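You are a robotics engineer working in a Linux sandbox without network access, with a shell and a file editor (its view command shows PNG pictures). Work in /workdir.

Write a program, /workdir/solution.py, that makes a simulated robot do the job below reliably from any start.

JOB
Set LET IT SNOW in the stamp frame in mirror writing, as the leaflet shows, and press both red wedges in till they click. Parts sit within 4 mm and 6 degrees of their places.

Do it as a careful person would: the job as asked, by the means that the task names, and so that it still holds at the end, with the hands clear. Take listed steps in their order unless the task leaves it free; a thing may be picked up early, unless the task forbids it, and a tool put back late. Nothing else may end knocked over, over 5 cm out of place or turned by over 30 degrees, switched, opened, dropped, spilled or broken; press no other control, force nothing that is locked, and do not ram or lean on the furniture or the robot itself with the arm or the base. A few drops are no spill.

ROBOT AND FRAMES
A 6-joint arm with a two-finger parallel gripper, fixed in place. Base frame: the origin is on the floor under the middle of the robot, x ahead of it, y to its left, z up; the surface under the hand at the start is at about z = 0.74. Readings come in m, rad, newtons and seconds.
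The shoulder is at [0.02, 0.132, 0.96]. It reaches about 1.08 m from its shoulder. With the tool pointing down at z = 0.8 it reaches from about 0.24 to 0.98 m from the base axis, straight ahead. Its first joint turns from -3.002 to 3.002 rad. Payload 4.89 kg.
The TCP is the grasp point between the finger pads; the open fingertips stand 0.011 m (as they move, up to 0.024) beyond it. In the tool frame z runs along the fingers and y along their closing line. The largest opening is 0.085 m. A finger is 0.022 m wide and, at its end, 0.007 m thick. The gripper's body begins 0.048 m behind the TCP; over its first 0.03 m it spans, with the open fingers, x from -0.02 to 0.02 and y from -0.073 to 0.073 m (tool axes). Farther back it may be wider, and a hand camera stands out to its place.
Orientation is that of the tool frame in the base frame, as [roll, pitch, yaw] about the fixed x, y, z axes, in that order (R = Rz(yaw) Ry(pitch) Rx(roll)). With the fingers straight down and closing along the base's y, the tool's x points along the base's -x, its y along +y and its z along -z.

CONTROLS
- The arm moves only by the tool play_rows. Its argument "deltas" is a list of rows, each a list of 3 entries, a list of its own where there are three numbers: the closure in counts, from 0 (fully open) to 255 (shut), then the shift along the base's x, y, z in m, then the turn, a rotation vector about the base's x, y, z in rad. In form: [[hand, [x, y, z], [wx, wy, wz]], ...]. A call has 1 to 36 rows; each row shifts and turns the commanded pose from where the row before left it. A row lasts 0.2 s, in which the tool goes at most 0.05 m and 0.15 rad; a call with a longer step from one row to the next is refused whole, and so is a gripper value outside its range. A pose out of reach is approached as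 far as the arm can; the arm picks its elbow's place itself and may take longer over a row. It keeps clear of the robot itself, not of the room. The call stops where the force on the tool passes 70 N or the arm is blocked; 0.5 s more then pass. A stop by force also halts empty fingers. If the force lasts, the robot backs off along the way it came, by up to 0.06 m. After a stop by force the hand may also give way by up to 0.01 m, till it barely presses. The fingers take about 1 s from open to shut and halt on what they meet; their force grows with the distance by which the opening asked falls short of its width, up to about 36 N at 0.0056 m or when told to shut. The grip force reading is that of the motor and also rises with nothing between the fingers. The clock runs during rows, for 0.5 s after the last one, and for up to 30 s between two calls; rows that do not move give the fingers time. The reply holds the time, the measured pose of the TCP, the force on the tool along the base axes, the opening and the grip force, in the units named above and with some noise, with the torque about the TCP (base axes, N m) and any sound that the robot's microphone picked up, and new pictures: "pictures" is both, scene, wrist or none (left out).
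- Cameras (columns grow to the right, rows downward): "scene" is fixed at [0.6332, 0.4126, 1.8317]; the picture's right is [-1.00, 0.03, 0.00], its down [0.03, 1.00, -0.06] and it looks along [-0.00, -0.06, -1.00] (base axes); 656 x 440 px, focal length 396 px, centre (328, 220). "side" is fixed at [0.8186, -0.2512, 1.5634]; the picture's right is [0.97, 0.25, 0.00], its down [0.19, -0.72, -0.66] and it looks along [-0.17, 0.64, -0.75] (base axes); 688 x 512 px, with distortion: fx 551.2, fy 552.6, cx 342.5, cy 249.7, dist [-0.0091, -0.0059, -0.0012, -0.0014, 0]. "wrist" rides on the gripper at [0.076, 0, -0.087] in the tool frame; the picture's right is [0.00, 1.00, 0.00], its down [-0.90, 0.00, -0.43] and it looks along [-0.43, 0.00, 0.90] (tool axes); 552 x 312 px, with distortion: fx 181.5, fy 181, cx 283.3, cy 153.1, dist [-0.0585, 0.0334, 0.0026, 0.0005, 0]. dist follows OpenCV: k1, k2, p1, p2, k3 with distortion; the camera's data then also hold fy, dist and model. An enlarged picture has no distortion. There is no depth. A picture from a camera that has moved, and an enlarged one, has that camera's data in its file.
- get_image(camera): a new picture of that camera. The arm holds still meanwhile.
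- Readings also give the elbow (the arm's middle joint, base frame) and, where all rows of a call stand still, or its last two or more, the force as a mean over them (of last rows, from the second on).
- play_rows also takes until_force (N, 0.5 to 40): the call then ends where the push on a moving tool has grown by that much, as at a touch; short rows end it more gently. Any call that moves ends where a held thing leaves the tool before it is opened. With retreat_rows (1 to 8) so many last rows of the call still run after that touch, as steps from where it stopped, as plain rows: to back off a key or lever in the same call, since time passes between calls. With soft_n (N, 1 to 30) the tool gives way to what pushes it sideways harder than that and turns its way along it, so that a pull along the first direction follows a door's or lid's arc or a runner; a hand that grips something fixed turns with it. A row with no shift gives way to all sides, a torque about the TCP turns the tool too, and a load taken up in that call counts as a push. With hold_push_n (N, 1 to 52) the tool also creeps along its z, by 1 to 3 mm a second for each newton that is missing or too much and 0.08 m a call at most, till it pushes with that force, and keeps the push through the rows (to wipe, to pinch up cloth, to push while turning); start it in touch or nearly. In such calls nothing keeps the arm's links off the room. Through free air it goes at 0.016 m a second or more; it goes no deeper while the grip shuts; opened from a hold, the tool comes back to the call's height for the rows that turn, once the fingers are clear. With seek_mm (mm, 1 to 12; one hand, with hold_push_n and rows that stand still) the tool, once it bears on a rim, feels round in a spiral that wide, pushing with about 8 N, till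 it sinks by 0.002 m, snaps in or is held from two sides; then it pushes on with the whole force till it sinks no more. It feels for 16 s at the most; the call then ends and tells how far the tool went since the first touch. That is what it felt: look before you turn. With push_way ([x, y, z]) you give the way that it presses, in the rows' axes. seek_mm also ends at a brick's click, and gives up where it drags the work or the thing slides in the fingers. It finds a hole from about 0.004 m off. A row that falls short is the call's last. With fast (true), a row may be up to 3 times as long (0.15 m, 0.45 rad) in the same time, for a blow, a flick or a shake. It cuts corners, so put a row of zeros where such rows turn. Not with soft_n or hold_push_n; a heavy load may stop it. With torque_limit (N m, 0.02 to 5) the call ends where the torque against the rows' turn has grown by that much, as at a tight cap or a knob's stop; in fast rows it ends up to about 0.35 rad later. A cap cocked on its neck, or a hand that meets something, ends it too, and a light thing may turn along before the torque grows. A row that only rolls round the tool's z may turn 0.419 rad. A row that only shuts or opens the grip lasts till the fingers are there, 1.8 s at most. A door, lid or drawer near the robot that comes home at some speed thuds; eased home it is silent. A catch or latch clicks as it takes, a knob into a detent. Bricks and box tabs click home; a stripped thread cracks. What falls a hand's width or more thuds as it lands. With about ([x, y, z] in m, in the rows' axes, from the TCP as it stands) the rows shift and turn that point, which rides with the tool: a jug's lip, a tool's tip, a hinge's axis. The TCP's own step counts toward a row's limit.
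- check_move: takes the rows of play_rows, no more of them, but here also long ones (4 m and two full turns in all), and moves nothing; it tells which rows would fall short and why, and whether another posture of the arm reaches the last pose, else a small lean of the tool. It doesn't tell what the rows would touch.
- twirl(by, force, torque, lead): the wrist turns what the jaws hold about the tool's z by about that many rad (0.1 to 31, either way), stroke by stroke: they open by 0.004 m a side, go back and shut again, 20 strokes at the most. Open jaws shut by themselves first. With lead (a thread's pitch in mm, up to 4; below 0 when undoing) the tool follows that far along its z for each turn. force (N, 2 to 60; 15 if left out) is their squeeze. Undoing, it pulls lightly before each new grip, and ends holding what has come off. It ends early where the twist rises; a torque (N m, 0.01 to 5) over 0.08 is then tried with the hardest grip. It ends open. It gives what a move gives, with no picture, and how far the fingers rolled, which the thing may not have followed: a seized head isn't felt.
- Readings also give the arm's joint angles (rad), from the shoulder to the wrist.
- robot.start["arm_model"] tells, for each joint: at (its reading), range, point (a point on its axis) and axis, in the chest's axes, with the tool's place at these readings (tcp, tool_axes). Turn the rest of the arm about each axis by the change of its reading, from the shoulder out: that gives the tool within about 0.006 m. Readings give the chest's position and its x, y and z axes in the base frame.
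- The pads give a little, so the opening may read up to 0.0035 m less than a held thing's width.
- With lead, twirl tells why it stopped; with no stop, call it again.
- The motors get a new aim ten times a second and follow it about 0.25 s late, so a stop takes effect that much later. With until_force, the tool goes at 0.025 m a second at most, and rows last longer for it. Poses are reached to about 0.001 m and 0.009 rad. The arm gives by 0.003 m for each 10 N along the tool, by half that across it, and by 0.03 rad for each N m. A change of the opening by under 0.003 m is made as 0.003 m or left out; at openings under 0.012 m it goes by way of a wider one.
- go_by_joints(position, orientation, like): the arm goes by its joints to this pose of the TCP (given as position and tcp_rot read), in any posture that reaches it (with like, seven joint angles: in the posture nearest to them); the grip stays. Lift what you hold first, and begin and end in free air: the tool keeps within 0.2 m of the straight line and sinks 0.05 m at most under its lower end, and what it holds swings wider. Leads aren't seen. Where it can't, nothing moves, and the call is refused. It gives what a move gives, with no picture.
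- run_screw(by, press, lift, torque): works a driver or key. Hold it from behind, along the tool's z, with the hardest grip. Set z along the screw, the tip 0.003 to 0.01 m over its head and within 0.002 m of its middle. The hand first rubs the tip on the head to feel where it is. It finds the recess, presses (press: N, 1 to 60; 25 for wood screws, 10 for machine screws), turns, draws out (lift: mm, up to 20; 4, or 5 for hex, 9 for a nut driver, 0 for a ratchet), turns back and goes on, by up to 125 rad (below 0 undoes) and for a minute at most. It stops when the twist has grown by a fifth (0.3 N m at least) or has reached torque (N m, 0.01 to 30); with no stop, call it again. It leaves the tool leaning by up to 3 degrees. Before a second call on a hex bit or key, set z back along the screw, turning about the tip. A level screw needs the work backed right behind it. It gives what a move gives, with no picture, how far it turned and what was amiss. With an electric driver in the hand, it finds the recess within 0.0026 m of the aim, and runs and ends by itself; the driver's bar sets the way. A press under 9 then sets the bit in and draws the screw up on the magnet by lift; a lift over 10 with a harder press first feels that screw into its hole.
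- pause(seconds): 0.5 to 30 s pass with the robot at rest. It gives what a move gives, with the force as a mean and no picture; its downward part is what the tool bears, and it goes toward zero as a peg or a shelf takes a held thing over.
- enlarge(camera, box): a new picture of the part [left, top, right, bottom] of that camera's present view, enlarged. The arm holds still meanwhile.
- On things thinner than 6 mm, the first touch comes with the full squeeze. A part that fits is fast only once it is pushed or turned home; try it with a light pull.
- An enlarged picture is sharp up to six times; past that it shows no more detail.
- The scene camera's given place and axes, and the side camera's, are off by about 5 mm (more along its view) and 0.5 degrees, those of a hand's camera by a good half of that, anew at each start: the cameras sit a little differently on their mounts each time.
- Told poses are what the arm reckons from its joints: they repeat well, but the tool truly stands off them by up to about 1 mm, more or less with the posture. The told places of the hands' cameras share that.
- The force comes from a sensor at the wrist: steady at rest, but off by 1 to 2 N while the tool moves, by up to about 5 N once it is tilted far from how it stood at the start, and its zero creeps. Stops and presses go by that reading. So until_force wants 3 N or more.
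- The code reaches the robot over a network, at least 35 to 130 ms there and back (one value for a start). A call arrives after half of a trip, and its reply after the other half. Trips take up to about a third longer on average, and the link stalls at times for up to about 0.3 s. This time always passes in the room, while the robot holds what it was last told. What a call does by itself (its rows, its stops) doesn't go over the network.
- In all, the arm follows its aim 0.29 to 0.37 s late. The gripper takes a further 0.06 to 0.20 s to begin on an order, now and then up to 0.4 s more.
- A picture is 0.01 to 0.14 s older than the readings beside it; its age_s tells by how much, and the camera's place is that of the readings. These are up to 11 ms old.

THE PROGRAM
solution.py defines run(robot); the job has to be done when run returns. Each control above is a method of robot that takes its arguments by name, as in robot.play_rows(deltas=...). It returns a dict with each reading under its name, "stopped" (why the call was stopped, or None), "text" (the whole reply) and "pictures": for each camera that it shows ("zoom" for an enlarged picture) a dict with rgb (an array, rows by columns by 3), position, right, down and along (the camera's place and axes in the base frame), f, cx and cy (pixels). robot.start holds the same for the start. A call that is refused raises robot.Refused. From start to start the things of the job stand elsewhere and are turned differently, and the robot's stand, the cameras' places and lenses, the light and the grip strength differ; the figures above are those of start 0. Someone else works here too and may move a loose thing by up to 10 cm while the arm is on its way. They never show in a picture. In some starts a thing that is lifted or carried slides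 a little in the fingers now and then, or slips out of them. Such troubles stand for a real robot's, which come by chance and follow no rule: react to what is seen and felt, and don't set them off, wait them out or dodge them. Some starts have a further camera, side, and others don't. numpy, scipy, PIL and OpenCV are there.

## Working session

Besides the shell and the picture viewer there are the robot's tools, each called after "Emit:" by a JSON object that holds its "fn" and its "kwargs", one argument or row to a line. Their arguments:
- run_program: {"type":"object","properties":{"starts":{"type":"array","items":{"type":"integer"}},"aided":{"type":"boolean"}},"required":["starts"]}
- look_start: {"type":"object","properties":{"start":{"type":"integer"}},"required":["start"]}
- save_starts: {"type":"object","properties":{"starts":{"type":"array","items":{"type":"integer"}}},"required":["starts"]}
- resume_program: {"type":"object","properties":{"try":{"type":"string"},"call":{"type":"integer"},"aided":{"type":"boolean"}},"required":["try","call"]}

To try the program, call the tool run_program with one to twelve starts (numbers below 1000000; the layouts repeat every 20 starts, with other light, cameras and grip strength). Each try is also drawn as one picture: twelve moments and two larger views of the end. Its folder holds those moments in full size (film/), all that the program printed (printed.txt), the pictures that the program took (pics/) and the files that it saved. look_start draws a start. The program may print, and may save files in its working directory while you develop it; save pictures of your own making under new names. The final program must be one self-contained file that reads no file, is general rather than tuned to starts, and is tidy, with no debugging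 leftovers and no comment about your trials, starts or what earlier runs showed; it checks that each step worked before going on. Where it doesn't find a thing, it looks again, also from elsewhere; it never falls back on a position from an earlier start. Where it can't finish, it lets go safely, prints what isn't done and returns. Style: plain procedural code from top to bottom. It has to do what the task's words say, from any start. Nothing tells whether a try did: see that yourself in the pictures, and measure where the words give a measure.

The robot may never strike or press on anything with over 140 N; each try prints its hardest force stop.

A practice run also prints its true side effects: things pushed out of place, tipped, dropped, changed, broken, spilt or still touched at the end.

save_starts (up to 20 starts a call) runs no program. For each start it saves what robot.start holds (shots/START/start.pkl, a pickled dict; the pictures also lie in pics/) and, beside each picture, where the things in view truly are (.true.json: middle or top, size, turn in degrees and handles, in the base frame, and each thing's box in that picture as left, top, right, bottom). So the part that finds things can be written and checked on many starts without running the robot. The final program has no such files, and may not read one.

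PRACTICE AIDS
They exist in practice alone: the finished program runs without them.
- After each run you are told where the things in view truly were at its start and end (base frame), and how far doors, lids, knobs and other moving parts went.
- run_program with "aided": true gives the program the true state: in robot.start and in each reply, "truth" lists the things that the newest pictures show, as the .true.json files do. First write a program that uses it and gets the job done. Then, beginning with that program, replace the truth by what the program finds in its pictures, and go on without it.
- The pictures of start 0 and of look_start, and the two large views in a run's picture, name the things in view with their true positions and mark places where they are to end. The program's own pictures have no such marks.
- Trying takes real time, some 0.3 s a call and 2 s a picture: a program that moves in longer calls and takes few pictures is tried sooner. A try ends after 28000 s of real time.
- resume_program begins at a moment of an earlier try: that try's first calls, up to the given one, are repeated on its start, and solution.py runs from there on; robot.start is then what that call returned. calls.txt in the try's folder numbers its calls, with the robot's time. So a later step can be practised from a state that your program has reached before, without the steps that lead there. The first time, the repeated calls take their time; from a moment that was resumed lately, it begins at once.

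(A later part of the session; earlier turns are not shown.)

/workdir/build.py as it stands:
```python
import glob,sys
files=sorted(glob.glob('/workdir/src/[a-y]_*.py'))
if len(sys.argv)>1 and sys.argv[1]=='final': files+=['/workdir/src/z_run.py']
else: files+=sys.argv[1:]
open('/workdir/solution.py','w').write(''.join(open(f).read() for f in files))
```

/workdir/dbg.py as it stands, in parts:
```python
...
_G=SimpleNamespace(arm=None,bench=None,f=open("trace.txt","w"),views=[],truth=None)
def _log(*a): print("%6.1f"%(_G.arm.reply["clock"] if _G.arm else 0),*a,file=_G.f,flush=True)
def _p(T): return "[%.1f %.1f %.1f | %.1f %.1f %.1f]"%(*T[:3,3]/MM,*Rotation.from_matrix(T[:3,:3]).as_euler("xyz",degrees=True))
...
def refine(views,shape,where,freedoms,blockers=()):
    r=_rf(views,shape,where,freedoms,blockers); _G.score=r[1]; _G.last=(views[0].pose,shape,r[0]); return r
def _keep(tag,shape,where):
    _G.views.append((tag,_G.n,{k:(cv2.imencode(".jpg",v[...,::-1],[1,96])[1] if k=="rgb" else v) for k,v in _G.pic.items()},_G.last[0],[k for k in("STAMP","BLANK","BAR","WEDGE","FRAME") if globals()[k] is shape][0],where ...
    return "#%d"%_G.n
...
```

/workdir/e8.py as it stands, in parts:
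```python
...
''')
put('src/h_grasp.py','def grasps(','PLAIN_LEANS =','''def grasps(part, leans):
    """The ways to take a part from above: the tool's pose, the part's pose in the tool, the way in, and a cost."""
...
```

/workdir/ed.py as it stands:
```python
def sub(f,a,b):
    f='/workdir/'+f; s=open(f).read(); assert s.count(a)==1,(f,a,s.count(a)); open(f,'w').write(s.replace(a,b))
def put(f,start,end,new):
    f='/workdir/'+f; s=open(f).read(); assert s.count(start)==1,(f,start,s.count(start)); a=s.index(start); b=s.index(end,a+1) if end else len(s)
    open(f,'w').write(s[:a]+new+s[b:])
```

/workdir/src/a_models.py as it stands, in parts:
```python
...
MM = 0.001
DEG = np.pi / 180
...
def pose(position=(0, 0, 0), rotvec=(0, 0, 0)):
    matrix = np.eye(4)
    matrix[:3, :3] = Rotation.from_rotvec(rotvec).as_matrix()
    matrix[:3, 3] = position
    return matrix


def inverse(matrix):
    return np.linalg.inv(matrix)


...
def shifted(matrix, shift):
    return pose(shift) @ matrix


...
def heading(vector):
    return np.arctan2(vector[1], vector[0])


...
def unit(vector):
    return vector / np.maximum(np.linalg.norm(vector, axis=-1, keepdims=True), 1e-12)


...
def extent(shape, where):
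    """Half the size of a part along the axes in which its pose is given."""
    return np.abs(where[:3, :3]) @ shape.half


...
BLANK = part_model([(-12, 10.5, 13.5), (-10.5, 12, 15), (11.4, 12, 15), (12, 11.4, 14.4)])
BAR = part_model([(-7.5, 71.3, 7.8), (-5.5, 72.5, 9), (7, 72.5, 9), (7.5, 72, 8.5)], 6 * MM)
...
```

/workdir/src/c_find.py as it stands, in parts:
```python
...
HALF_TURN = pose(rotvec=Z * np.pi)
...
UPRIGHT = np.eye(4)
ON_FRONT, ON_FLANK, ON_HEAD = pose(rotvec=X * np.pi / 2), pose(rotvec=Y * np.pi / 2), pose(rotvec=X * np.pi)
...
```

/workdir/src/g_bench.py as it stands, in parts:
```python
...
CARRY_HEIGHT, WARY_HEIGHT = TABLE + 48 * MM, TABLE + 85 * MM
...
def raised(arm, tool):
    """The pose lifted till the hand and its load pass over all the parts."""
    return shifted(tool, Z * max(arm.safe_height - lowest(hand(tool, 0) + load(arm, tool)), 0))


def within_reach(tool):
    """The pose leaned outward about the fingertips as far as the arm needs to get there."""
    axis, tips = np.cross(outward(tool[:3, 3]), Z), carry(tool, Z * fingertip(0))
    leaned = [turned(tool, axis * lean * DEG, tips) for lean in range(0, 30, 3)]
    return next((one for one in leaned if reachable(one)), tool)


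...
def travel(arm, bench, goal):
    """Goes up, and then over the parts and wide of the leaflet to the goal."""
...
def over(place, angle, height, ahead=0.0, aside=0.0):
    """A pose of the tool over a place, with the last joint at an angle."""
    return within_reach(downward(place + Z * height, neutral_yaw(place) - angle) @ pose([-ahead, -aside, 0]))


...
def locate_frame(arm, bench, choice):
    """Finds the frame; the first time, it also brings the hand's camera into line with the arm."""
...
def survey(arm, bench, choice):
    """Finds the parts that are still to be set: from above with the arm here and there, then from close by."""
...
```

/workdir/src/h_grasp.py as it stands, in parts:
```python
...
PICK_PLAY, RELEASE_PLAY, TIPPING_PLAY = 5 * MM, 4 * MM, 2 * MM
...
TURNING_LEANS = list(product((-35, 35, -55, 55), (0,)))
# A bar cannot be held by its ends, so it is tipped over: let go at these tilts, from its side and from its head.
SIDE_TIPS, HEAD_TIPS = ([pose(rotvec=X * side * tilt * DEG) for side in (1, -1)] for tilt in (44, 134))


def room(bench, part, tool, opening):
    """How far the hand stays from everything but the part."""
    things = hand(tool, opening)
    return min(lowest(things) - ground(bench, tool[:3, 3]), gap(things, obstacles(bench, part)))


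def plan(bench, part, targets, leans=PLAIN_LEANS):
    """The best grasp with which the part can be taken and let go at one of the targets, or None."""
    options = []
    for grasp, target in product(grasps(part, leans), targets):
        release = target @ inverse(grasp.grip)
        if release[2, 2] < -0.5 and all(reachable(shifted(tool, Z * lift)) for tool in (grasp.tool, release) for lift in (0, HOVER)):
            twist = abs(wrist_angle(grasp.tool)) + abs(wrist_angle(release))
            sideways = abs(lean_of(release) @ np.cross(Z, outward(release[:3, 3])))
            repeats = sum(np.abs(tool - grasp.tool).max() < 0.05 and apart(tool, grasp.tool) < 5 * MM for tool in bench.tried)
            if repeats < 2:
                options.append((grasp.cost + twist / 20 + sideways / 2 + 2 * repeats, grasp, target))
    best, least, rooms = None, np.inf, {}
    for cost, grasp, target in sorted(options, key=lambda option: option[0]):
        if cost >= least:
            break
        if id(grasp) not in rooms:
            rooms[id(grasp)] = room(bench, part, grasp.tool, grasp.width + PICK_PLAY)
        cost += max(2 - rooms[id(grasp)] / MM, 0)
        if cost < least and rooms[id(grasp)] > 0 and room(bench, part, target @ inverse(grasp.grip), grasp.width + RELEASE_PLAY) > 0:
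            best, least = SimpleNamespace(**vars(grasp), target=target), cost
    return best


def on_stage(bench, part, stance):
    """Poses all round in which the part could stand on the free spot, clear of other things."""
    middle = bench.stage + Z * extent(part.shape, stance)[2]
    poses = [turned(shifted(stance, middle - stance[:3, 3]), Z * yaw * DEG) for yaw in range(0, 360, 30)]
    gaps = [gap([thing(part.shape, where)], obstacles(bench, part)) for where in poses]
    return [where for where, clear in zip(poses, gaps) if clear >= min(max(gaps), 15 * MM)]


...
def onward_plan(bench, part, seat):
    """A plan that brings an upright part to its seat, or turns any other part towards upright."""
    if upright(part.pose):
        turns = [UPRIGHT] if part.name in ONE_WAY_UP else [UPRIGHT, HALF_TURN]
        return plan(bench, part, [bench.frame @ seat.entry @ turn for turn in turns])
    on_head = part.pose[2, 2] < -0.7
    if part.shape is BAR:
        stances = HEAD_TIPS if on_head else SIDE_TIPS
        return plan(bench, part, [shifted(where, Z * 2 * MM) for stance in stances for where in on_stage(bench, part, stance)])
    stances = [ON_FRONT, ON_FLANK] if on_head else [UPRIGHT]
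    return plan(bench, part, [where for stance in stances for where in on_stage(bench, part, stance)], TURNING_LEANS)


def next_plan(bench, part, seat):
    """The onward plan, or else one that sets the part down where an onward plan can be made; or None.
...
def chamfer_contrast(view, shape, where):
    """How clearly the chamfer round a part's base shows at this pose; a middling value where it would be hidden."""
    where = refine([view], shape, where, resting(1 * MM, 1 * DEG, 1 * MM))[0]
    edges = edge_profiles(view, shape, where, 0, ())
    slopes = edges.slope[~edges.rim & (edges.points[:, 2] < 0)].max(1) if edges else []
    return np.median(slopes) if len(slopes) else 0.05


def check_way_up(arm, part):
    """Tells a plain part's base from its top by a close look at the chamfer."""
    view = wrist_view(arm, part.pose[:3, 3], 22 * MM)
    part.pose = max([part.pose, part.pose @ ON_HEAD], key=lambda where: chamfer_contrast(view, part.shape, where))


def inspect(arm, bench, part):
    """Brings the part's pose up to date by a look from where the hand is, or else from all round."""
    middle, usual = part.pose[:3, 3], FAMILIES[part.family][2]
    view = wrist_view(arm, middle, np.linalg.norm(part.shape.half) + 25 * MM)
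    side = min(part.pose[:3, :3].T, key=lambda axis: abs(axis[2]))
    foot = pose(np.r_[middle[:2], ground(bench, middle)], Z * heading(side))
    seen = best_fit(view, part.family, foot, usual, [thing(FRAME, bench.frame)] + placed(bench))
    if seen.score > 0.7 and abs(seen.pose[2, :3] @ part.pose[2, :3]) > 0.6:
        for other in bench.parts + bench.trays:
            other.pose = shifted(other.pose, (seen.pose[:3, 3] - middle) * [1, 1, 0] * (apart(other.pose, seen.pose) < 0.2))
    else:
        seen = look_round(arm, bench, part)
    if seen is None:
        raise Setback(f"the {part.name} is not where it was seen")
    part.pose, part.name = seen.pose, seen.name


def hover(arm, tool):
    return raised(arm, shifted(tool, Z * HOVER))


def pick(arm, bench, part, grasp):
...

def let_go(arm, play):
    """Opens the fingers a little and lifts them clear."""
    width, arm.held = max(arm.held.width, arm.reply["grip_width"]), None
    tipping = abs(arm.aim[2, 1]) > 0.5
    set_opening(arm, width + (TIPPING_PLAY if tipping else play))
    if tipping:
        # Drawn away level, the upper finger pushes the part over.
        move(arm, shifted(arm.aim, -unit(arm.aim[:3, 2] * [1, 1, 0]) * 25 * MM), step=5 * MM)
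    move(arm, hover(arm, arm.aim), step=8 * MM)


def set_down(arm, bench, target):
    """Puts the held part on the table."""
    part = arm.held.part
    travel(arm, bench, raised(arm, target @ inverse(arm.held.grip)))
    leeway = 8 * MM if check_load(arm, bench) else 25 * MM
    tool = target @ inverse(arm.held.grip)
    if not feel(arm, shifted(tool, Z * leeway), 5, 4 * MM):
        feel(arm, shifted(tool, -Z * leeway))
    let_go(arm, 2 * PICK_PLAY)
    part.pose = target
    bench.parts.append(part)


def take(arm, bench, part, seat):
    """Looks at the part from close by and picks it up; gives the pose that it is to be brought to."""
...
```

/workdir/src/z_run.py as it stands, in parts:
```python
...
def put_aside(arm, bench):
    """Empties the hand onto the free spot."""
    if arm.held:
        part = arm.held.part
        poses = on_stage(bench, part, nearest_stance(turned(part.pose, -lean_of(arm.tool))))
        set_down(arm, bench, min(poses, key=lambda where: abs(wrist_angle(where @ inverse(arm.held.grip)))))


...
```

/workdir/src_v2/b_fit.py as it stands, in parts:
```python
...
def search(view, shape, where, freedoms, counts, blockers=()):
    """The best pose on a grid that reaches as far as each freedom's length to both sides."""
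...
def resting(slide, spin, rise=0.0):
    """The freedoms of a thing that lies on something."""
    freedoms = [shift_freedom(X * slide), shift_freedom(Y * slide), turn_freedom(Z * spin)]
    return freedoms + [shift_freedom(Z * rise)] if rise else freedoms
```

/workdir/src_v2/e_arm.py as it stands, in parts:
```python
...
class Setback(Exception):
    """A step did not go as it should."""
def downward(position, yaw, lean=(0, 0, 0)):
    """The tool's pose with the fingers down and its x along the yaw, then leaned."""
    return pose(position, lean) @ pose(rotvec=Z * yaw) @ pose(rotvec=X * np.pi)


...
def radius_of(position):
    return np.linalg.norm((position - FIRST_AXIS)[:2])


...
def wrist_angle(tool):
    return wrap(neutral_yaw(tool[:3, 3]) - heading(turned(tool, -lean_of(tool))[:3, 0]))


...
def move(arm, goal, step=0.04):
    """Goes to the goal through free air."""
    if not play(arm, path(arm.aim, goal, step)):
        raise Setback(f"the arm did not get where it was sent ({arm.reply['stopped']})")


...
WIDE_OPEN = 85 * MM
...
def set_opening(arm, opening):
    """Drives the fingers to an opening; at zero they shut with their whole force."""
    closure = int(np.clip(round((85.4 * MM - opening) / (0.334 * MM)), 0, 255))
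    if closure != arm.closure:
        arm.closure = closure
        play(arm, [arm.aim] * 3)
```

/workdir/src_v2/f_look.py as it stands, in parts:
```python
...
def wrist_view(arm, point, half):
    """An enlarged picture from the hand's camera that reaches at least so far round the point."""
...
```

```bash
cd /workdir && cat src/i_set.py src/z_run.py; cat drop.py x5.py
```

```text
# ---------------------------------------------------------------- setting the parts in the frame

PRESS_FORCES = (22, 32, 40)


def make_seat(name, x, y, entry, snugs=()):
    """A part's place in the frame in mm, the offset at which it is let down, and the ways it is then slid."""
    family = name if name in FAMILIES else "stamp"
    shape = FAMILIES[family][0]
    home = pose([x * MM, y * MM, shape.half[2]])
    return SimpleNamespace(name=name, family=family, shape=shape, home=home, entry=shifted(home, np.array(entry) * MM),
                           snugs=snugs, filled=None, confirmed=False, clicked=False)


def make_seats():
    """The places in the leaflet's order."""
    seats = []
    for row, y, bar_entry in zip(ROWS, (42, -6), [(0, -17, 0.5), (0, -10.5, 9.5)]):
        seats += [make_seat(name, 61.2 - 24 * k, y, (-1.5, -1.5, 1), [X, Y]) for k, name in enumerate(row[:0:-1])]
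        seats += [make_seat(row[0], -60, y, (0, -1.5, 1), [Y]), make_seat("bar", 0, y - 24, bar_entry)]
    return seats + [make_seat("wedge", side * POCKET_X / MM, -48, (0, 0, 1.5)) for side in (1, -1)]


def lower_in(arm, bench, seat, entry):
    """Lets the held part down into the frame, a little to one side where it catches."""
    for aside in np.array([0, -1, 1, -2, 2, -3.5]) * MM:
        if not check_load(arm, bench):
            raise Setback(f"the {seat.name} does not lie in the fingers as it did")
        tool = bench.frame @ pose(X * aside) @ entry @ inverse(arm.held.grip)
        move(arm, shifted(tool, Z * (30 * MM - lowest([thing(seat.shape, entry)]))), step=12 * MM)
        feel(arm, tool, step=2 * MM)
        if arm.tool[2, 3] - tool[2, 3] < 2.5 * MM:
            return
        nudge(arm, Z * 10 * MM)
    raise Setback(f"the {seat.name} does not go down into its place")


def fingers_at(bench, x, y, z):
    """The tool's pose with the shut fingertips at this place in the frame, broadside to the rows."""
    tools = [downward(carry(bench.frame, [x, y, z + fingertip(0)]), heading(side * bench.frame[:3, 0])) for side in (1, -1)]
    return within_reach(min(tools, key=lambda tool: abs(wrist_angle(tool))))


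def push_bar(arm, bench, seat):
    """Pushes a bar up to its row with the shut fingers."""
    set_opening(arm, 0)
    behind = seat.entry[1, 3] - 19 * MM
    over_wall = behind < -INSIDE_Y + 9 * MM
    tool = fingers_at(bench, 0, behind, WALL if over_wall else 0)
    travel(arm, bench, raised(arm, tool))
    move(arm, shifted(tool, Z * 18 * MM), step=12 * MM)
    feel(arm, shifted(tool, -Z * 3 * MM if over_wall else Z * 8 * MM))
    if over_wall:
        nudge(arm, Z * 1 * MM)
    feel(arm, shifted(arm.aim, bench.frame[:3, 1] * (seat.home[1, 3] - behind - 12 * MM)), 7, 2 * MM)
    nudge(arm, -bench.frame[:3, 1] * 5 * MM)
    move(arm, hover(arm, arm.aim), step=12 * MM)


def see_seat(arm, bench, seat):
    """Tells whether the right part sits in the seat the right way round, and notes its pose."""
    home = bench.frame @ seat.home
    view = wrist_view(arm, home[:3, 3], np.linalg.norm(seat.shape.half) + 15 * MM)
    blockers = [thing(FRAME, bench.frame)] + contents(bench.frame, [other for other in bench.seats if other is not seat])
    where, score = refine([view], seat.shape, bench.frame @ seat.filled, resting(1 * MM, 2 * DEG), blockers)
    if seat.family == "bar" and score < 0.5 and seat.confirmed:
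        # Hemmed in by the rows, a bar shows no edges of its own and is known by its colour.
        where, score = bench.frame @ seat.filled, 0.7
    part = judged(view, seat.family, where, score, blockers)
    squareness = part.pose[:3, 0] @ home[:3, 0]
    sits = (part.score > (0.3 if seat.confirmed else 0.45) and part.name == seat.name and apart(part.pose, home) < 3 * MM
            and (squareness if seat.name in ONE_WAY_UP else abs(squareness)) > np.cos(5 * DEG))
    if sits:
        seat.filled, seat.confirmed = inverse(bench.frame) @ part.pose, True
    return sits


def review(arm, bench):
    """Looks over the filled seats from above, and gives those that are amiss from every side."""
    amiss = [seat for seat in bench.seats if seat.filled is not None]
    for angle in (0, 1.6, -1.6):
        if amiss:
            travel(arm, bench, over(bench.frame[:3, 3], angle, 0.13, 0.025))
            set_opening(arm, WIDE_OPEN)
            check_frame(arm, bench)
            amiss = [seat for seat in amiss if not see_seat(arm, bench, seat)]
    return amiss


def put_in(arm, bench, seat, target):
    """Sets the held part in its seat and checks that it sits there."""
    entry = inverse(bench.frame) @ target
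    travel(arm, bench, raised(arm, target @ inverse(arm.held.grip)))
    check_frame(arm, bench)
    lower_in(arm, bench, seat, entry)
    seat.filled, seat.confirmed = seat.home, False
    for way in seat.snugs:
        feel(arm, shifted(arm.aim, bench.frame[:3, :3] @ way * 5 * MM), step=0.8 * MM)
    let_go(arm, RELEASE_PLAY)
    for _ in range(3 if seat.family == "bar" else 1):
        if seat.family == "bar":
            push_bar(arm, bench, seat)
        set_opening(arm, WIDE_OPEN)
        if see_seat(arm, bench, seat) or not review(arm, bench):
            return
    raise Setback(f"the {seat.name} does not sit in its place")


def press_wedge(arm, bench, seat):
    """Presses a wedge down with the shut fingers till it clicks."""
    set_opening(arm, 0)
    above = (*seat.filled[:2, 3], 2 * seat.shape.half[2])
    travel(arm, bench, raised(arm, fingers_at(bench, *above)))
    check_frame(arm, bench)
    tool = fingers_at(bench, *above)
    move(arm, shifted(tool, Z * 12 * MM), step=12 * MM)
    for force in PRESS_FORCES:
        feel(arm, shifted(tool, -Z * 15 * MM), force)
        sunk = force == PRESS_FORCES[-1] and arm.tool[2, 3] < tool[2, 3] + 0.3 * MM
        seat.clicked = "snap" in str(arm.reply.get("heard")) or sunk
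        if seat.clicked:
            break
    nudge(arm, Z * 30 * MM)
    if not seat.clicked:
        raise Setback("the wedge did not click")


def fill(arm, bench, seat):
    fitting = ([part for part in bench.parts if part.name == seat.name]
               or [part for part in bench.parts if part.family == seat.family and not upright(part.pose)])
    if not fitting:
        raise Setback(f"the {seat.name} was not found")
    latest = bench.handled[-1].pose if bench.handled else bench.frame
    put_in(arm, bench, seat, fetch(arm, bench, min(fitting, key=lambda part: apart(part.pose, latest)), seat))


# ---------------------------------------------------------------- the job

ATTEMPTS = 20


def put_aside(arm, bench):
    """Empties the hand onto the free spot."""
    if arm.held:
        part = arm.held.part
        poses = on_stage(bench, part, nearest_stance(turned(part.pose, -lean_of(arm.tool))))
        set_down(arm, bench, min(poses, key=lambda where: abs(wrist_angle(where @ inverse(arm.held.grip)))))


def take_stock(arm, bench, choice):
    """Finds the loose parts, and takes out of the frame whatever does not sit rightly in it."""
    for _ in range(5):
        arm.safe_height = WARY_HEIGHT
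        survey(arm, bench, choice)
        strays = [part for part in bench.parts if in_frame(bench, part.pose[:3, 3], 12 * MM)]
        if strays:
            set_down(arm, bench, take(arm, bench, max(strays, key=lambda part: part.pose[2, 3]), None))
            continue
        amiss = review(arm, bench)
        if not amiss:
            return
        for seat in amiss:
            seat.filled = None
            bench.handled.append(SimpleNamespace(family=seat.family, shape=seat.shape, pose=bench.frame @ seat.home))
    raise Setback("the frame could not be cleared")


def do_job(arm, bench, choice):
    """Does what is left of the job, beginning with a fresh look at everything."""
    put_aside(arm, bench)
    locate_frame(arm, bench, choice)
    if not any(seat.clicked for seat in bench.seats):
        take_stock(arm, bench, choice)
        for seat in bench.seats:
            if seat.filled is None:
                fill(arm, bench, seat)
        if review(arm, bench):
            raise Setback("not every part sits in its place")
    for seat in bench.seats:
        if seat.family == "wedge" and not seat.clicked:
            press_wedge(arm, bench, seat)
    return review(arm, bench)


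def withdraw(arm, bench):
    """Sets down whatever is in the hand, and takes the arm clear."""
    for choice in range(3):
        try:
            put_aside(arm, bench)
            return park(arm, bench, choice)
        except (Setback, arm.robot.Refused) as setback:
            print(f"Setback: {setback}.")


def run(robot):
    pictures = robot.start["pictures"]
    arm = SimpleNamespace(robot=robot, closure=0, held=None, table_colour=1.0, calibrated=False, safe_height=WARY_HEIGHT)
    take_readings(arm, robot.start)
    arm.aim = arm.tool
    arm.mount = inverse(arm.tool) @ told_pose(pictures["wrist"])
    scene = make_view(pictures["scene"], told_pose(pictures["scene"]))
    bench = SimpleNamespace(scene_pose=scene.pose, middle=onto_plane(scene, scene.centre, TABLE), seats=make_seats(),
                            leaflet=[], trays=[], handled=[], tried=[], random=np.random.default_rng(0))
    amiss = []
    for attempt in range(ATTEMPTS):
        try:
            amiss = do_job(arm, bench, attempt)
            break
        except (Setback, robot.Refused) as setback:
            print(f"Setback: {setback}.")
            arm.safe_height = WARY_HEIGHT
    withdraw(arm, bench)
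    undone = [f"the {seat.name} is not in its place" for seat in bench.seats if seat.filled is None]
    undone += [f"the {seat.name} may be out of place" for seat in amiss]
    undone += ["a wedge has not clicked" for seat in bench.seats if seat.family == "wedge" and not seat.clicked]
    print(f"Not done: {'; '.join(undone)}." if undone else "LET IT SNOW is set and both wedges have clicked.")


# ======== development only: parts are let fall on the way, to practise recovery ========
_rng=np.random.default_rng()
_move=move
def move(arm,goal,step=0.04):
    if arm.held and step>0.03 and np.linalg.norm((goal-arm.aim)[:2,3])>0.08 and _rng.random()<0.3 and getattr(_G,"drops",0)<5:
        _G.drops=getattr(_G,"drops",0)+1
        P=path(arm.aim,goal,step); k=max(2,int(round(len(P)*_rng.uniform(0.3,1)**0.6))); P=P[:k]
        c=int((85.4*MM-arm.held.width-12*MM)/(0.334*MM))
        rows=[[255 if i<k-1 else c,(b-a)[:3,3].tolist(),rotvec_between(a,b).tolist()] for i,(a,b) in enumerate(zip([arm.aim]+P,P))]
        take_readings(arm,arm.robot.play_rows(deltas=rows)); arm.aim=arm.tool
        arm.held.part.pose=arm.tool@arm.held.grip
        _log("DROP",arm.held.part.name,_p(inverse(_G.bench.frame)@arm.held.part.pose)); arm.closure=c; arm.held=None
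        raise Setback("let fall")
    _move(arm,goal,step)


# ======== experiment: tip a bar, look at it closely ========
_L=[]
def _tr(part): return min(_G.truth,key=lambda t:np.linalg.norm(np.array(t["centre"])-part.pose[:3,3]))
def _close(arm,bench,part,tag):
    for x in ((0,62,-62) if part.shape is BAR else (0,)):
        p=carry(part.pose,X*x*MM)
        v=wrist_view(arm,p,20*MM if part.shape is BAR else 24*MM)
        _L.append((tag,part.family,x,_G.pic,v.pose,arm.table_colour,arm.tool,part.pose,_tr(part),bench.frame))
_cc=chamfer_contrast
def chamfer_contrast(*a):
    r=_cc(*a); _log("  chamfer %.3f"%r); return r
def _see(arm,bench,part,tag):
    travel(arm,bench,over(np.r_[part.pose[:2,3],0.746],0,0.12)); set_opening(arm,WIDE_OPEN)
    view=wrist_view(arm,part.pose[:3,3],0.1)
    t=min([t for t in _G.truth if "bar" in t["name"]],key=lambda t:np.linalg.norm(np.array(t["centre"])-part.pose[:3,3]))
    if not(abs(t["tilt"]-90)<5 or t["tilt"]<5 or t["tilt"]>175): _log("ODD",t); raise Setback("odd")
    st=UPRIGHT if t["tilt"]<5 else ON_HEAD if t["tilt"]>175 else ON_FRONT
    w=pose(t["centre"],Z*t["yaw"]*DEG)@st
    w[2,3]=bench.stage[2]+extent(BAR,w)[2]
    part.pose=w
    tools=[downward(w[:3,3]+Z*60*MM,heading(s*w[:3,0])) for s in (1,-1)]
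    travel(arm,bench,min(tools,key=lambda t:abs(wrist_angle(t))))
    view=wrist_view(arm,part.pose[:3,3],0.1)
    w=search(view,BAR,part.pose,resting(3*MM,2*DEG),(9,9,5)); w,sc=refine([view],BAR,w,resting(2*MM,2*DEG))
    part.pose=w
    check_way_up(arm,part)
    _log("SEEN",tag,"%.2f"%sc,"tilt",t["tilt"],"thinks %.0f"%(np.arccos(np.clip(part.pose[2,2],-1,1))/DEG))
    return t["tilt"]
def do_job(arm,bench,choice):
    put_aside(arm,bench); locate_frame(arm,bench,choice); survey(arm,bench,choice)
    arm.safe_height=CARRY_HEIGHT
    if choice>2: return []
    part=min([p for p in bench.parts if p.family=="bar"],key=lambda p:radius_of(p.pose[:3,3]))
    set_down(arm,bench,take(arm,bench,part,None))
    for k in range(12):
        tilt=_see(arm,bench,part,k); bench.tried=[]
        if tilt<5:
            walls=[bench.frame@pose([0,s*72*MM,19.5*MM]) for s in (1,-1)]
            w=min(walls,key=lambda w:radius_of(w[:3,3]))
            g=plan(bench,part,[w@pose(Z*6*MM),w@pose(Z*6*MM)@HALF_TURN])
            pick(arm,bench,part,g); set_down(arm,bench,shifted(g.target,-Z*6*MM))
        else:
            if tilt<175 and k%2: part.pose=part.pose@ON_HEAD; _log("  (on purpose towards the head)")
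            g=next_plan(bench,part,bench.seats[6])
            if g is None: return []
            _log("TIP from",tilt,(g.cost,_p(g.grip),_p(g.target)))
            pick(arm,bench,part,g); set_down(arm,bench,g.target)
    return []
```

```bash
cd /workdir && ls runs | tail -15; ls runs/*037* ; for d in runs/*037*; do echo $d; done; ls runs/037* -d
```

```text
032_start14
032_start3
032_start9
033_start14
033_start3
033_start9
034_start3
034_start9
035_start3
035_start4
036_start6
036_start7
037_start11
037_start6
037_start7
runs/037_start11:
calls.txt
film
film.png
pics
printed.txt
scene1.pkl
scene2.pkl
solution.py
stray1.pkl
trace.txt
views.pkl

runs/037_start6:
calls.txt
film
film.png
pics
printed.txt
scene1.pkl
scene2.pkl
solution.py
trace.txt
views.pkl

runs/037_start7:
calls.txt
film
film.png
pics
printed.txt
scene1.pkl
scene2.pkl
scene3.pkl
scene4.pkl
solution.py
state1.pkl
stray1.pkl
trace.txt
views.pkl
runs/037_start11
runs/037_start6
runs/037_start7
runs/037_start11
runs/037_start6
runs/037_start7
```

```bash
cd /workdir && cat runs/037_start7/trace.txt | cut -c1-220; ls runs | grep -E "start(7|27|47|67)$"
```

```text
  12.4 sight [662.5 347.5 746.0 | 0.0 0.0 -45.3] [128.1 126.7 114.4] vs stamp frame d=[-0.5 -1.5 -3. ] yaw -0.3
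  21.9   feel True short [-0.   0.1 -9.5] F [0.4 0.5 1.1] tips [ 0.1 -0.2 -0.5]
  23.4 floor 745.7567227842941
  44.6 calib n 6 median 0.12 max 0.82 [ 1.6  1.1 -0.3  3.2  0.9 -4.7 -0.2  1.4  5.2]
  44.6 calib n 6 median 0.12 max 0.80 [-0.  -0.  -0.  -0.2  0.1 -0.1 -0.  -0.   0.1]
  44.6 calib n 6 median 0.12 max 0.83 [-0.   0.   0.   0.1  0.   0.1  0.   0.  -0.1]
  44.6 calibrated [662.3 348.9 745.8 | 0.0 0.0 -45.0] [73.9 2.1 -87.0 | -25.3 -0.1 89.7] vs stamp frame d=[-0.7 -0.1 -3.2] yaw 0.0
  44.6  frame #17 0.91 d [-0.2 0.2 0.0 | 0.0 0.0 0.1]
  53.3 survey T:0.99 S:0.99 sno:0.99 N:0.98 E:0.98 sno:0.97 L:0.97 T:0.96 O:0.90 I:0.89 W:0.88 bla:0.93 bar:0.99 bar:0.99 wed:0.97 wed:0.92 trays 2 leaflet 1 stage [510.7 192.  739.8]
  53.3  plan 2.2s grip [-0.0 -0.0 21.1 | -180.0 0.0 0.0] cost 0.7 w 18 room 4.3 wrist 1.5 STAGE
  70.1  inspect #27 bar 0.98 [478.7 616.1 752.1 | 0.0 0.0 140.8] moved [-1.5 -0.5  0. ] vs spacing bar d=[-0.3  0.1  0.1] yaw -0.2
  70.1  plan 2.2s grip [-0.0 -0.0 21.1 | -180.0 0.0 0.0] cost 0.7 w 18 room 4.3 wrist 1.5 STAGE
  79.2   feel False short [ 0.4  0.1 -1. ] F [ 0.4 -0.1  0. ] tips [-318.8   59.3    4.2]
  80.8  picked w 18.0 [0.4, -0.1, 0.2]
  85.4  load #28 0.95 d [-0.2  0.1 -1.3] [-0.   0.3 -0. ] vs spacing bar d=[0.  0.4 1. ] yaw -0.3
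  88.3   feel False short [-0.5  0.2 -0.3] F [ 0.4 -0.1  0.3] held [4.2 -218.6 9.8 | 0.1 -0.0 -135.5]
  90.5   feel True short [-0.5  0.3 -9.5] F [-0.4 -0.2  1.2] held [4.1 -218.7 3.0 | 0.1 -0.1 -135.0]
  98.4   chamfer 0.050
  98.4   chamfer 0.031
  98.4 SEEN 0 0.97 tilt 0 thinks 0
 105.7   feel False short [-0.1  0.1 -0.2] F [ 0.3 -0.   0.2] tips [   4.  -219.    -1.4]
 107.4  picked w 18.0 [-0.1, -0.5, 0.2]
 110.9 !! play Setback the bar slipped out of the fingers #31
 122.8 sight [679.9 373.9 745.8 | 0.0 0.0 -46.2] [118.3 116.6 105.5] vs stamp frame d=[-1.1  0.9 -3.2] yaw -0.2
 122.8  frame #42 0.94 d [0.1 -0.0 0.0 | 0.0 0.0 -0.0]
 126.6 survey T:0.99 S:0.99 sno:0.99 E:0.98 N:0.98 sno:0.97 L:0.97 T:0.96 I:0.89 W:0.88 O:0.87 bla:0.93 bar:0.99 bar:0.84 wed:0.97 wed:0.90 trays 2 leaflet 1 stage [469.1 316.7 739.8]
 126.6  plan 0.8s grip [0.0 0.0 22.6 | -90.0 0.0 0.0] cost 0.7 w 15 room 7.2 wrist 0.8 STAGE
 158.9  STRAY1 3.2s bar bar 0.93 [584.8 282.0 748.7 | -89.2 0.1 -31.0] vs spacing bar d=[-0.2  0.  -0.3] yaw 0.0
 158.9  inspect #55 bar 0.74 [584.8 282.0 748.7 | -89.2 0.1 -31.0] moved [ 0.4 -0.3 -0.1] vs spacing bar d=[-0.2  0.  -0.3] yaw 0.0
 158.9  plan 0.8s grip [-0.0 0.0 22.6 | 90.0 0.0 180.0] cost 0.7 w 15 room 6.9 wrist 0.8 STAGE
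 170.6   feel False short [-0.1 -1.1  0. ] F [0.1 0.2 0.6] tips [   0.6 -131.1    1.3]
 172.3  picked w 15.3 [0.1, 0.1, 0.6]
 175.7  load #56 0.92 d [-0.4  0.4 -1.4] [-0.  -1.1  0. ] vs spacing bar d=[0.7 0.4 1.3] yaw 0.2
 178.6   feel False short [-0.4 -0.  -0. ] F [-0.   0.1  0.1] held [-104.3 -191.7 11.0 | -89.8 0.1 46.4]
 180.9   feel True short [ -0.2  -0.2 -10.4] F [-0.1 -0.2  0.4] held [-104.4 -191.4 5.4 | -89.8 -0.3 46.3]
 189.8   chamfer 0.024
 189.8   chamfer 0.105
 189.8 SEEN 0 0.95 tilt 90 thinks 90
 189.8  plan 0.7s grip [0.0 0.0 26.1 | 90.0 0.0 180.0] cost 1.1 w 15 room 10.7 wrist 0.4 STAGE
 189.8 TIP from 90 (1.0666666666666667, '[0.0 0.0 26.1 | 90.0 0.0 180.0]', '[469.1 316.7 753.4 | -44.0 0.0 0.0]')
 197.3   feel False short [-0.1  0.1 -0.4] F [0.1 0.  0.2] tips [-104.1 -192.1    5.3]
 199.0  picked w 14.7 [0.0, 0.0, 0.3]
 202.9  load #60 0.96 d [-0.4  0.2 -0.6] [ 0.  -0.1 -0. ] vs spacing bar d=[ 0.3 -0.1  0.9] yaw 0.0
 205.7   feel False short [ 0.1 -0.2 -0.1] F [ 0.1 -1.8 -1.4] held [-104.8 -191.4 15.8 | -43.8 -0.2 46.3]
 208.7   feel True short [-0.  -0.9 -6. ] F [ 0.3 -2.3 -0.6] held [-104.7 -190.7 5.8 | -43.7 -0.1 46.3]
 219.6   chamfer 0.050
 219.6   chamfer 0.027
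 219.6 SEEN 1 0.96 tilt 0 thinks 0
 226.9   feel False short [-0.   0.1  0.4] F [ 0.2 -0.1 -0.3] tips [-100.1 -196.    -2. ]
 228.6  picked w 18.0 [0.1, -0.2, 0.3]
 232.2  load #64 0.93 d [ 0.   0.1 -1.6] [ 0.   0.2 -0. ] vs spacing bar d=[0.3 0.3 1.8] yaw -0.1
 234.2   feel False short [ 0.3  0.  -0.1] F [ 0.1 -0.5  0.3] held [-0.3 -72.0 27.6 | 0.2 -0.0 0.1]
 236.4   feel True short [ 0.  -0.7 -9.7] F [-0.3 -0.8  0.4] held [-0.0 -71.2 21.2 | 0.2 0.1 0.1]
 247.0   chamfer 0.115
 247.0   chamfer 0.011
 247.0 SEEN 2 0.96 tilt 90 thinks 90
 247.0  plan 1.9s grip [40.0 0.0 29.1 | -90.0 0.0 -180.0] cost 3.4 w 15 room 0.1 wrist 1.1 STAGE
 247.0 TIP from 90 (3.3777777777777778, '[40.0 0.0 29.1 | -90.0 0.0 -180.0]', '[469.1 316.7 753.4 | 44.0 0.0 0.0]')
 255.6   feel False short [ 0.2 -0.5  0.3] F [ 0.6 -0.3  0. ] tips [ 39.8 -86.2   7.6]
 257.3  picked w 14.7 [-0.1, -0.3, -0.1]
 261.6  load #68 0.97 d [-1.9  0.   1.5] [0.  0.3 0. ] vs spacing bar d=[ 1.2 -0.4 -1.2] yaw -0.3
 264.4   feel False short [-1.   0.2  0.1] F [-0.9 -0.1  2.3] held [-103.9 -191.9 15.7 | 44.2 0.3 45.9]
 267.7   feel True short [-0.8  0.3 -4.4] F [-0.4  0.1  3.5] held [-103.9 -192.0 4.1 | 44.2 0.1 46.2]
 278.4   chamfer 0.050
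 278.4   chamfer 0.027
 278.4 SEEN 3 0.97 tilt 0 thinks 0
 285.7   feel False short [-0.  -0.1  0.1] F [0.2 0.1 0. ] tips [-109.5 -187.9   -1.7]
 287.1  picked w 18.0 [-0.1, -0.4, 0.4]
 290.9  load #72 0.92 d [ 0.4  0.1 -2.1] [-0.   0.4 -0. ] vs spacing bar d=[0.1 0.9 1.4] yaw -0.1
 293.3   feel False short [-0.2 -0.3 -0.3] F [ 0.2 -0.8 -0.3] held [0.3 -71.6 27.8 | 0.2 -0.1 0.3]
 295.2   feel True short [ -0.2  -0.4 -10.8] F [ 0.4 -0.6 -0.1] held [0.2 -71.6 22.3 | 0.1 -0.1 0.3]
 305.5   chamfer 0.112
 305.5   chamfer 0.013
 305.5 SEEN 4 0.98 tilt 90 thinks 90
 305.5  NO PLAN [618.6 314.8 748.8 | 90.0 0.0 -46.0]
009_start7
012_start7
013_start7
022_start27
027_start47
030_start67
036_start7
037_start7
```

View /workdir/runs/037_start7/film.png

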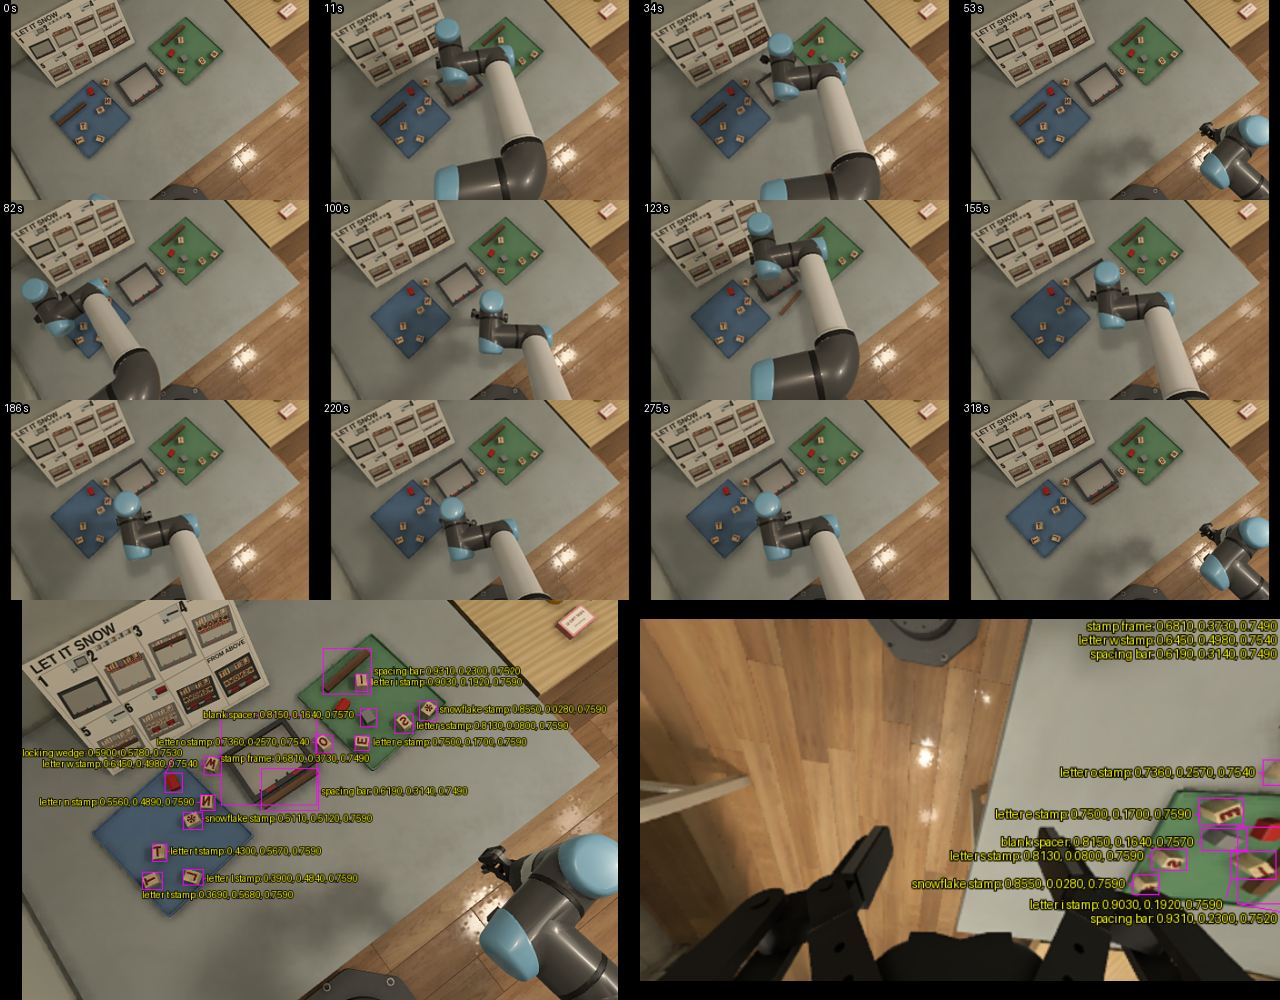

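```bash
cd /workdir && cat t13.py dev.py show.py && cat > e10.py <<'EOF'
from ed import *
f='src/h_grasp.py'
sub(f,'''SIDE_TIPS, HEAD_TIPS = ([pose(rotvec=X * side * tilt * DEG) for side in (1, -1)] for tilt in (44, 134))
''','''SIDE_TIPS, HEAD_TIPS = ([pose(rotvec=X * side * tilt * DEG) for side in (1, -1)] for tilt in (36, 126))


def tipping(tool):
    return abs(tool[2, 1]) > 0.5


def drawn_away(tool):
    """Where the hand goes first on letting go: in tipping it draws away level, and the upper finger pushes the part over."""
    return shifted(tool, -unit(tool[:3, 2] * [1, 1, 0]) * 20 * MM * tipping(tool))
''')
sub(f,'''        if cost < least and rooms[id(grasp)] > 0 and room(bench, part, target @ inverse(grasp.grip), grasp.width + RELEASE_PLAY) > 0:
            best, least = SimpleNamespace(**vars(grasp), target=target), cost
''','''        release = target @ inverse(grasp.grip)
        if cost < least and rooms[id(grasp)] > 0 and all(room(bench, part, tool, grasp.width + RELEASE_PLAY) > 0
                                                         for tool in (release, drawn_away(release))):
            best, least = SimpleNamespace(**vars(grasp), target=target), cost
''')
sub(f,'shifted(where, Z * 2 * MM) for stance','shifted(where, Z * 5 * MM) for stance')
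put(f,'def let_go(','def set_down(','''def let_go(arm, play):
    """Opens the fingers a little and lifts them clear."""
    width, arm.held = max(arm.held.width, arm.reply["grip_width"]), None
    set_opening(arm, width + (TIPPING_PLAY if tipping(arm.aim) else play))
    if tipping(arm.aim):
        move(arm, drawn_away(arm.aim), step=5 * MM)
    move(arm, hover(arm, arm.aim), step=8 * MM)


''')
put(f,'def check_way_up(','def inspect(','''def check_way_up(arm, bench, part):
    """Tells a plain part's base from its other faces by a close look at the chamfer."""
    middle, length = part.pose[:3, 3], part.pose[:3, part.shape.half.argmax()]
    tools = [within_reach(downward(middle + Z * 60 * MM, heading(side * length))) for side in (1, -1)]
    travel(arm, bench, raised(arm, min(tools, key=lambda tool: abs(wrist_angle(tool)))))
    view = wrist_view(arm, middle, 24 * MM)
    turns = [UPRIGHT, ON_HEAD] + [ON_FLANK, inverse(ON_FLANK)] * (part.shape is BLANK)
    part.pose = max([part.pose @ turn for turn in turns], key=lambda where: chamfer_contrast(view, part.shape, where))


''')
EOF
python3 e10.py && python3 build.py final && python3 t13.py
```

```text
exec(open('/workdir/dev.py').read())
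import __main__
bench,a=pickle.load(open('/workdir/runs/024_start57/state5.pkl','rb'))
for s in bench.seats: s.shape=FAMILIES[s.family][0]
for p in bench.parts: p.shape=FAMILIES[p.family][0]
seat=bench.seats[6]; seat.filled=None
for yaw in range(0,360,45):
  for st in (ON_FRONT,):
    part=SimpleNamespace(name='bar',family='bar',shape=BAR,pose=pose([.48,.28,.7485],Z*yaw*DEG)@st)
    t=time.time(); p=next_plan(bench,part,seat)
    print(yaw,p and (p.cost,p.target[2,:3],(p.target@inverse(p.grip))[:3,2],room(bench,part,p.target@inverse(p.grip),p.width+RELEASE_PLAY)),time.time()-t)
import pickle,glob,json,time
for f in sorted(glob.glob('/workdir/src/[a-y]_*.py')): exec(compile(open(f).read(),f,'exec'))
def toolT(p): T=pose(p[0]); T[:3,:3]=p[1]; return T
def draw(rgb,view,items,scale=1):
    im=cv2.resize(rgb,None,fx=scale,fy=scale,interpolation=cv2.INTER_CUBIC) if scale!=1 else rgb.copy()
    im=np.ascontiguousarray(im)
    for shape,where,label in items:
        e=edge_profiles(view,shape,where,1*MM,())
        if e is None: continue
        for p in e.pixels: cv2.circle(im,tuple(((p*scale-.5)*16).astype(int)),14,(0,255,255),-1,cv2.LINE_AA,4)
        if label: cv2.putText(im,label,tuple((e.pixels.min(0)*scale).astype(int)),0,0.5,(255,255,0),1,cv2.LINE_AA)
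    return im
def save(ims,f='/workdir/pics/a.png',cols=3):
    h=max(i.shape[0] for i in ims);w=max(i.shape[1] for i in ims);rows=-(-len(ims)//cols)
    W=np.zeros((h*rows,w*cols,3),np.uint8)
    for j,i in enumerate(ims): W[(j//cols)*h:(j//cols)*h+i.shape[0],(j%cols)*w:(j%cols)*w+i.shape[1]]=i
    cv2.imwrite(f,W[...,::-1])
np.set_printoptions(precision=3,suppress=True,linewidth=160)
def survey(s):
    whole,P,truth,tool=pickle.load(open(f'/workdir/data/survey{s}.pkl','rb'))
    T=json.load(open(f'/workdir/shots/{s}/pics/000_scene.true.json'))['things']
    return whole,make_view(whole,P),T
def rundir(r): return glob.glob(f'/workdir/runs/{r}*')[0] if '_' not in r else '/workdir/runs/'+r
def scene(r,n):
    j,P,f,c,F=pickle.load(open(rundir(r)+f'/scene{n}.pkl','rb')); rgb=cv2.imdecode(j,1)[...,::-1].astype(np.float32)/100
    return SimpleNamespace(rgb=np.maximum(rgb,.02),pose=P,f=f,centre=c,size=np.array(rgb.shape[1::-1])),F
def views(r):
    out={}
    for tag,n,pic,P,shape,where,tool,w,col,*more in pickle.load(open(rundir(r)+'/views.pkl','rb')):
        pic=dict(pic,rgb=np.ascontiguousarray(cv2.imdecode(pic['rgb'],1)[...,::-1]))
        out[n]=SimpleNamespace(tag=tag,rgb=pic['rgb'],view=make_view(pic,P,col),shape=globals()[shape],where=where,tool=tool,w=w,more=more); out[n].view.hand=[gripper(tool,w)]
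    return out
exec(open('/workdir/dev.py').read())
import sys
V=views(sys.argv[1]); ns=[int(a) for a in sys.argv[2:]]
save([draw(V[n].rgb,V[n].view,[(V[n].shape,V[n].where,'%d %s'%(n,V[n].tag))]) for n in ns],cols=min(3,len(ns)))
0 (0.7272727272727273, array([0.   , 0.588, 0.809]), array([ 0.405, -0.701, -0.588]), np.float64(0.00015875392908892838)) 1.6633036136627197
45 (0.7272727272727273, array([0.   , 0.588, 0.809]), array([ 0.405, -0.701, -0.588]), np.float64(0.00015875392908892838)) 2.009859085083008
90 (0.7272727272727273, array([0.   , 0.588, 0.809]), array([ 0.405, -0.701, -0.588]), np.float64(0.0001587539290890394)) 1.9870641231536865
135 (0.7272727272727273, array([0.   , 0.588, 0.809]), array([-0.405,  0.701, -0.588]), np.float64(0.0001587539290890394)) 2.062964916229248
180 (0.7272727272727273, array([0.   , 0.588, 0.809]), array([-0.405,  0.701, -0.588]), np.float64(0.0001587539290890394)) 1.5699207782745361
225 (0.7272727272727273, array([0.   , 0.588, 0.809]), array([-0.405,  0.701, -0.588]), np.float64(0.0001587539290890394)) 1.945910930633545
270 (0.7272727272727273, array([0.   , 0.588, 0.809]), array([-0.405,  0.701, -0.588]), np.float64(0.0001587539290890394)) 2.1112725734710693
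315 (0.7272727272727273, array([0.   , 0.588, 0.809]), array([ 0.405, -0.701, -0.588]), np.float64(0.0001587539290890394)) 2.097252607345581
```

```bash
cd /workdir && cat > x6.py <<'EOF'


# ======== experiment: tip a bar, turn the blank, look at them closely ========
_cc=chamfer_contrast
_C=[]
def chamfer_contrast(*a):
    r=_cc(*a); _C.append("%.3f"%r); return r
def _see(arm,bench,part,tag):
    travel(arm,bench,over(np.r_[part.pose[:2,3],0.746],0,0.12)); set_opening(arm,WIDE_OPEN)
    view=wrist_view(arm,part.pose[:3,3],0.1)
    t=min([t for t in _G.truth if part.family in t["name"]],key=lambda t:np.linalg.norm(np.array(t["centre"])-part.pose[:3,3]))
    if not(abs(t["tilt"]-90)<5 or t["tilt"]<5 or t["tilt"]>175): _log("ODD",t); raise Setback("odd")
    if part.shape is BAR:
        st=UPRIGHT if t["tilt"]<5 else ON_HEAD if t["tilt"]>175 else ON_FRONT
        w=pose(t["centre"],Z*t["yaw"]*DEG)@st
        w[2,3]=bench.stage[2]+extent(BAR,w)[2]
    else: w=part.pose
    w=search(view,part.shape,w,resting(4*MM,3*DEG),(9,9,5)); w,sc=refine([view],part.shape,w,resting(2*MM,2*DEG))
    part.pose=w; _C.clear()
    check_way_up(arm,bench,part); k=_keep("way",part.shape,part.pose)
    _log("SEEN",part.family,tag,k,"%.2f"%sc,"tilt",t["tilt"],"thinks %.0f"%(np.arccos(np.clip(part.pose[2,2],-1,1))/DEG),"same" if part.pose[:3,2]@w[:3,2]>.7 else "CHANGED",*_C)
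    if part.shape is BLANK: part.pose=w
    return t["tilt"]
def do_job(arm,bench,choice):
    put_aside(arm,bench); locate_frame(arm,bench,choice); survey(arm,bench,choice)
    arm.safe_height=CARRY_HEIGHT
    if choice>2: return []
    part=min([p for p in bench.parts if p.family=="bar"],key=lambda p:radius_of(p.pose[:3,3])); home=part.pose
    set_down(arm,bench,take(arm,bench,part,None)); down=True
    for k in range(9):
        tilt=_see(arm,bench,part,k); bench.tried=[]
        if tilt<5: down=True
        if tilt>175: down=False
        if k==8 or k>5 and tilt<5: break
        if tilt<5: g=plan(bench,part,[shifted(w,Z*5*MM) for s in (1,-1) for w in on_stage(bench,part,pose(rotvec=X*s*54*DEG))])
        else:
            if down: part.pose=part.pose@ON_HEAD
            g=next_plan(bench,part,bench.seats[6])
        if g is None: return []
        _log("TIP from",tilt,"down" if down else "up",(g.cost,_p(g.grip),_p(g.target)))
        pick(arm,bench,part,g); set_down(arm,bench,g.target)
    if tilt>5: return []
    g=plan(bench,part,[shifted(home,Z*1*MM),shifted(home,Z*1*MM)@HALF_TURN]); pick(arm,bench,part,g); set_down(arm,bench,g.target)
    part=[p for p in bench.parts if p.family=="blank"][0]
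    set_down(arm,bench,take(arm,bench,part,None))
    for k,st in enumerate([ON_FLANK,ON_HEAD,ON_FRONT,UPRIGHT,inverse(ON_FLANK),None]):
        _see(arm,bench,part,k); bench.tried=[]
        if st is None: break
        g=plan(bench,part,on_stage(bench,part,st),TURNING_LEANS)
        if g is None: _log("no turn"); return []
        pick(arm,bench,part,g); set_down(arm,bench,g.target)
    return []
EOF
python3 build.py src/z_run.py dbg.py x6.py
```

```text
(no output)
```

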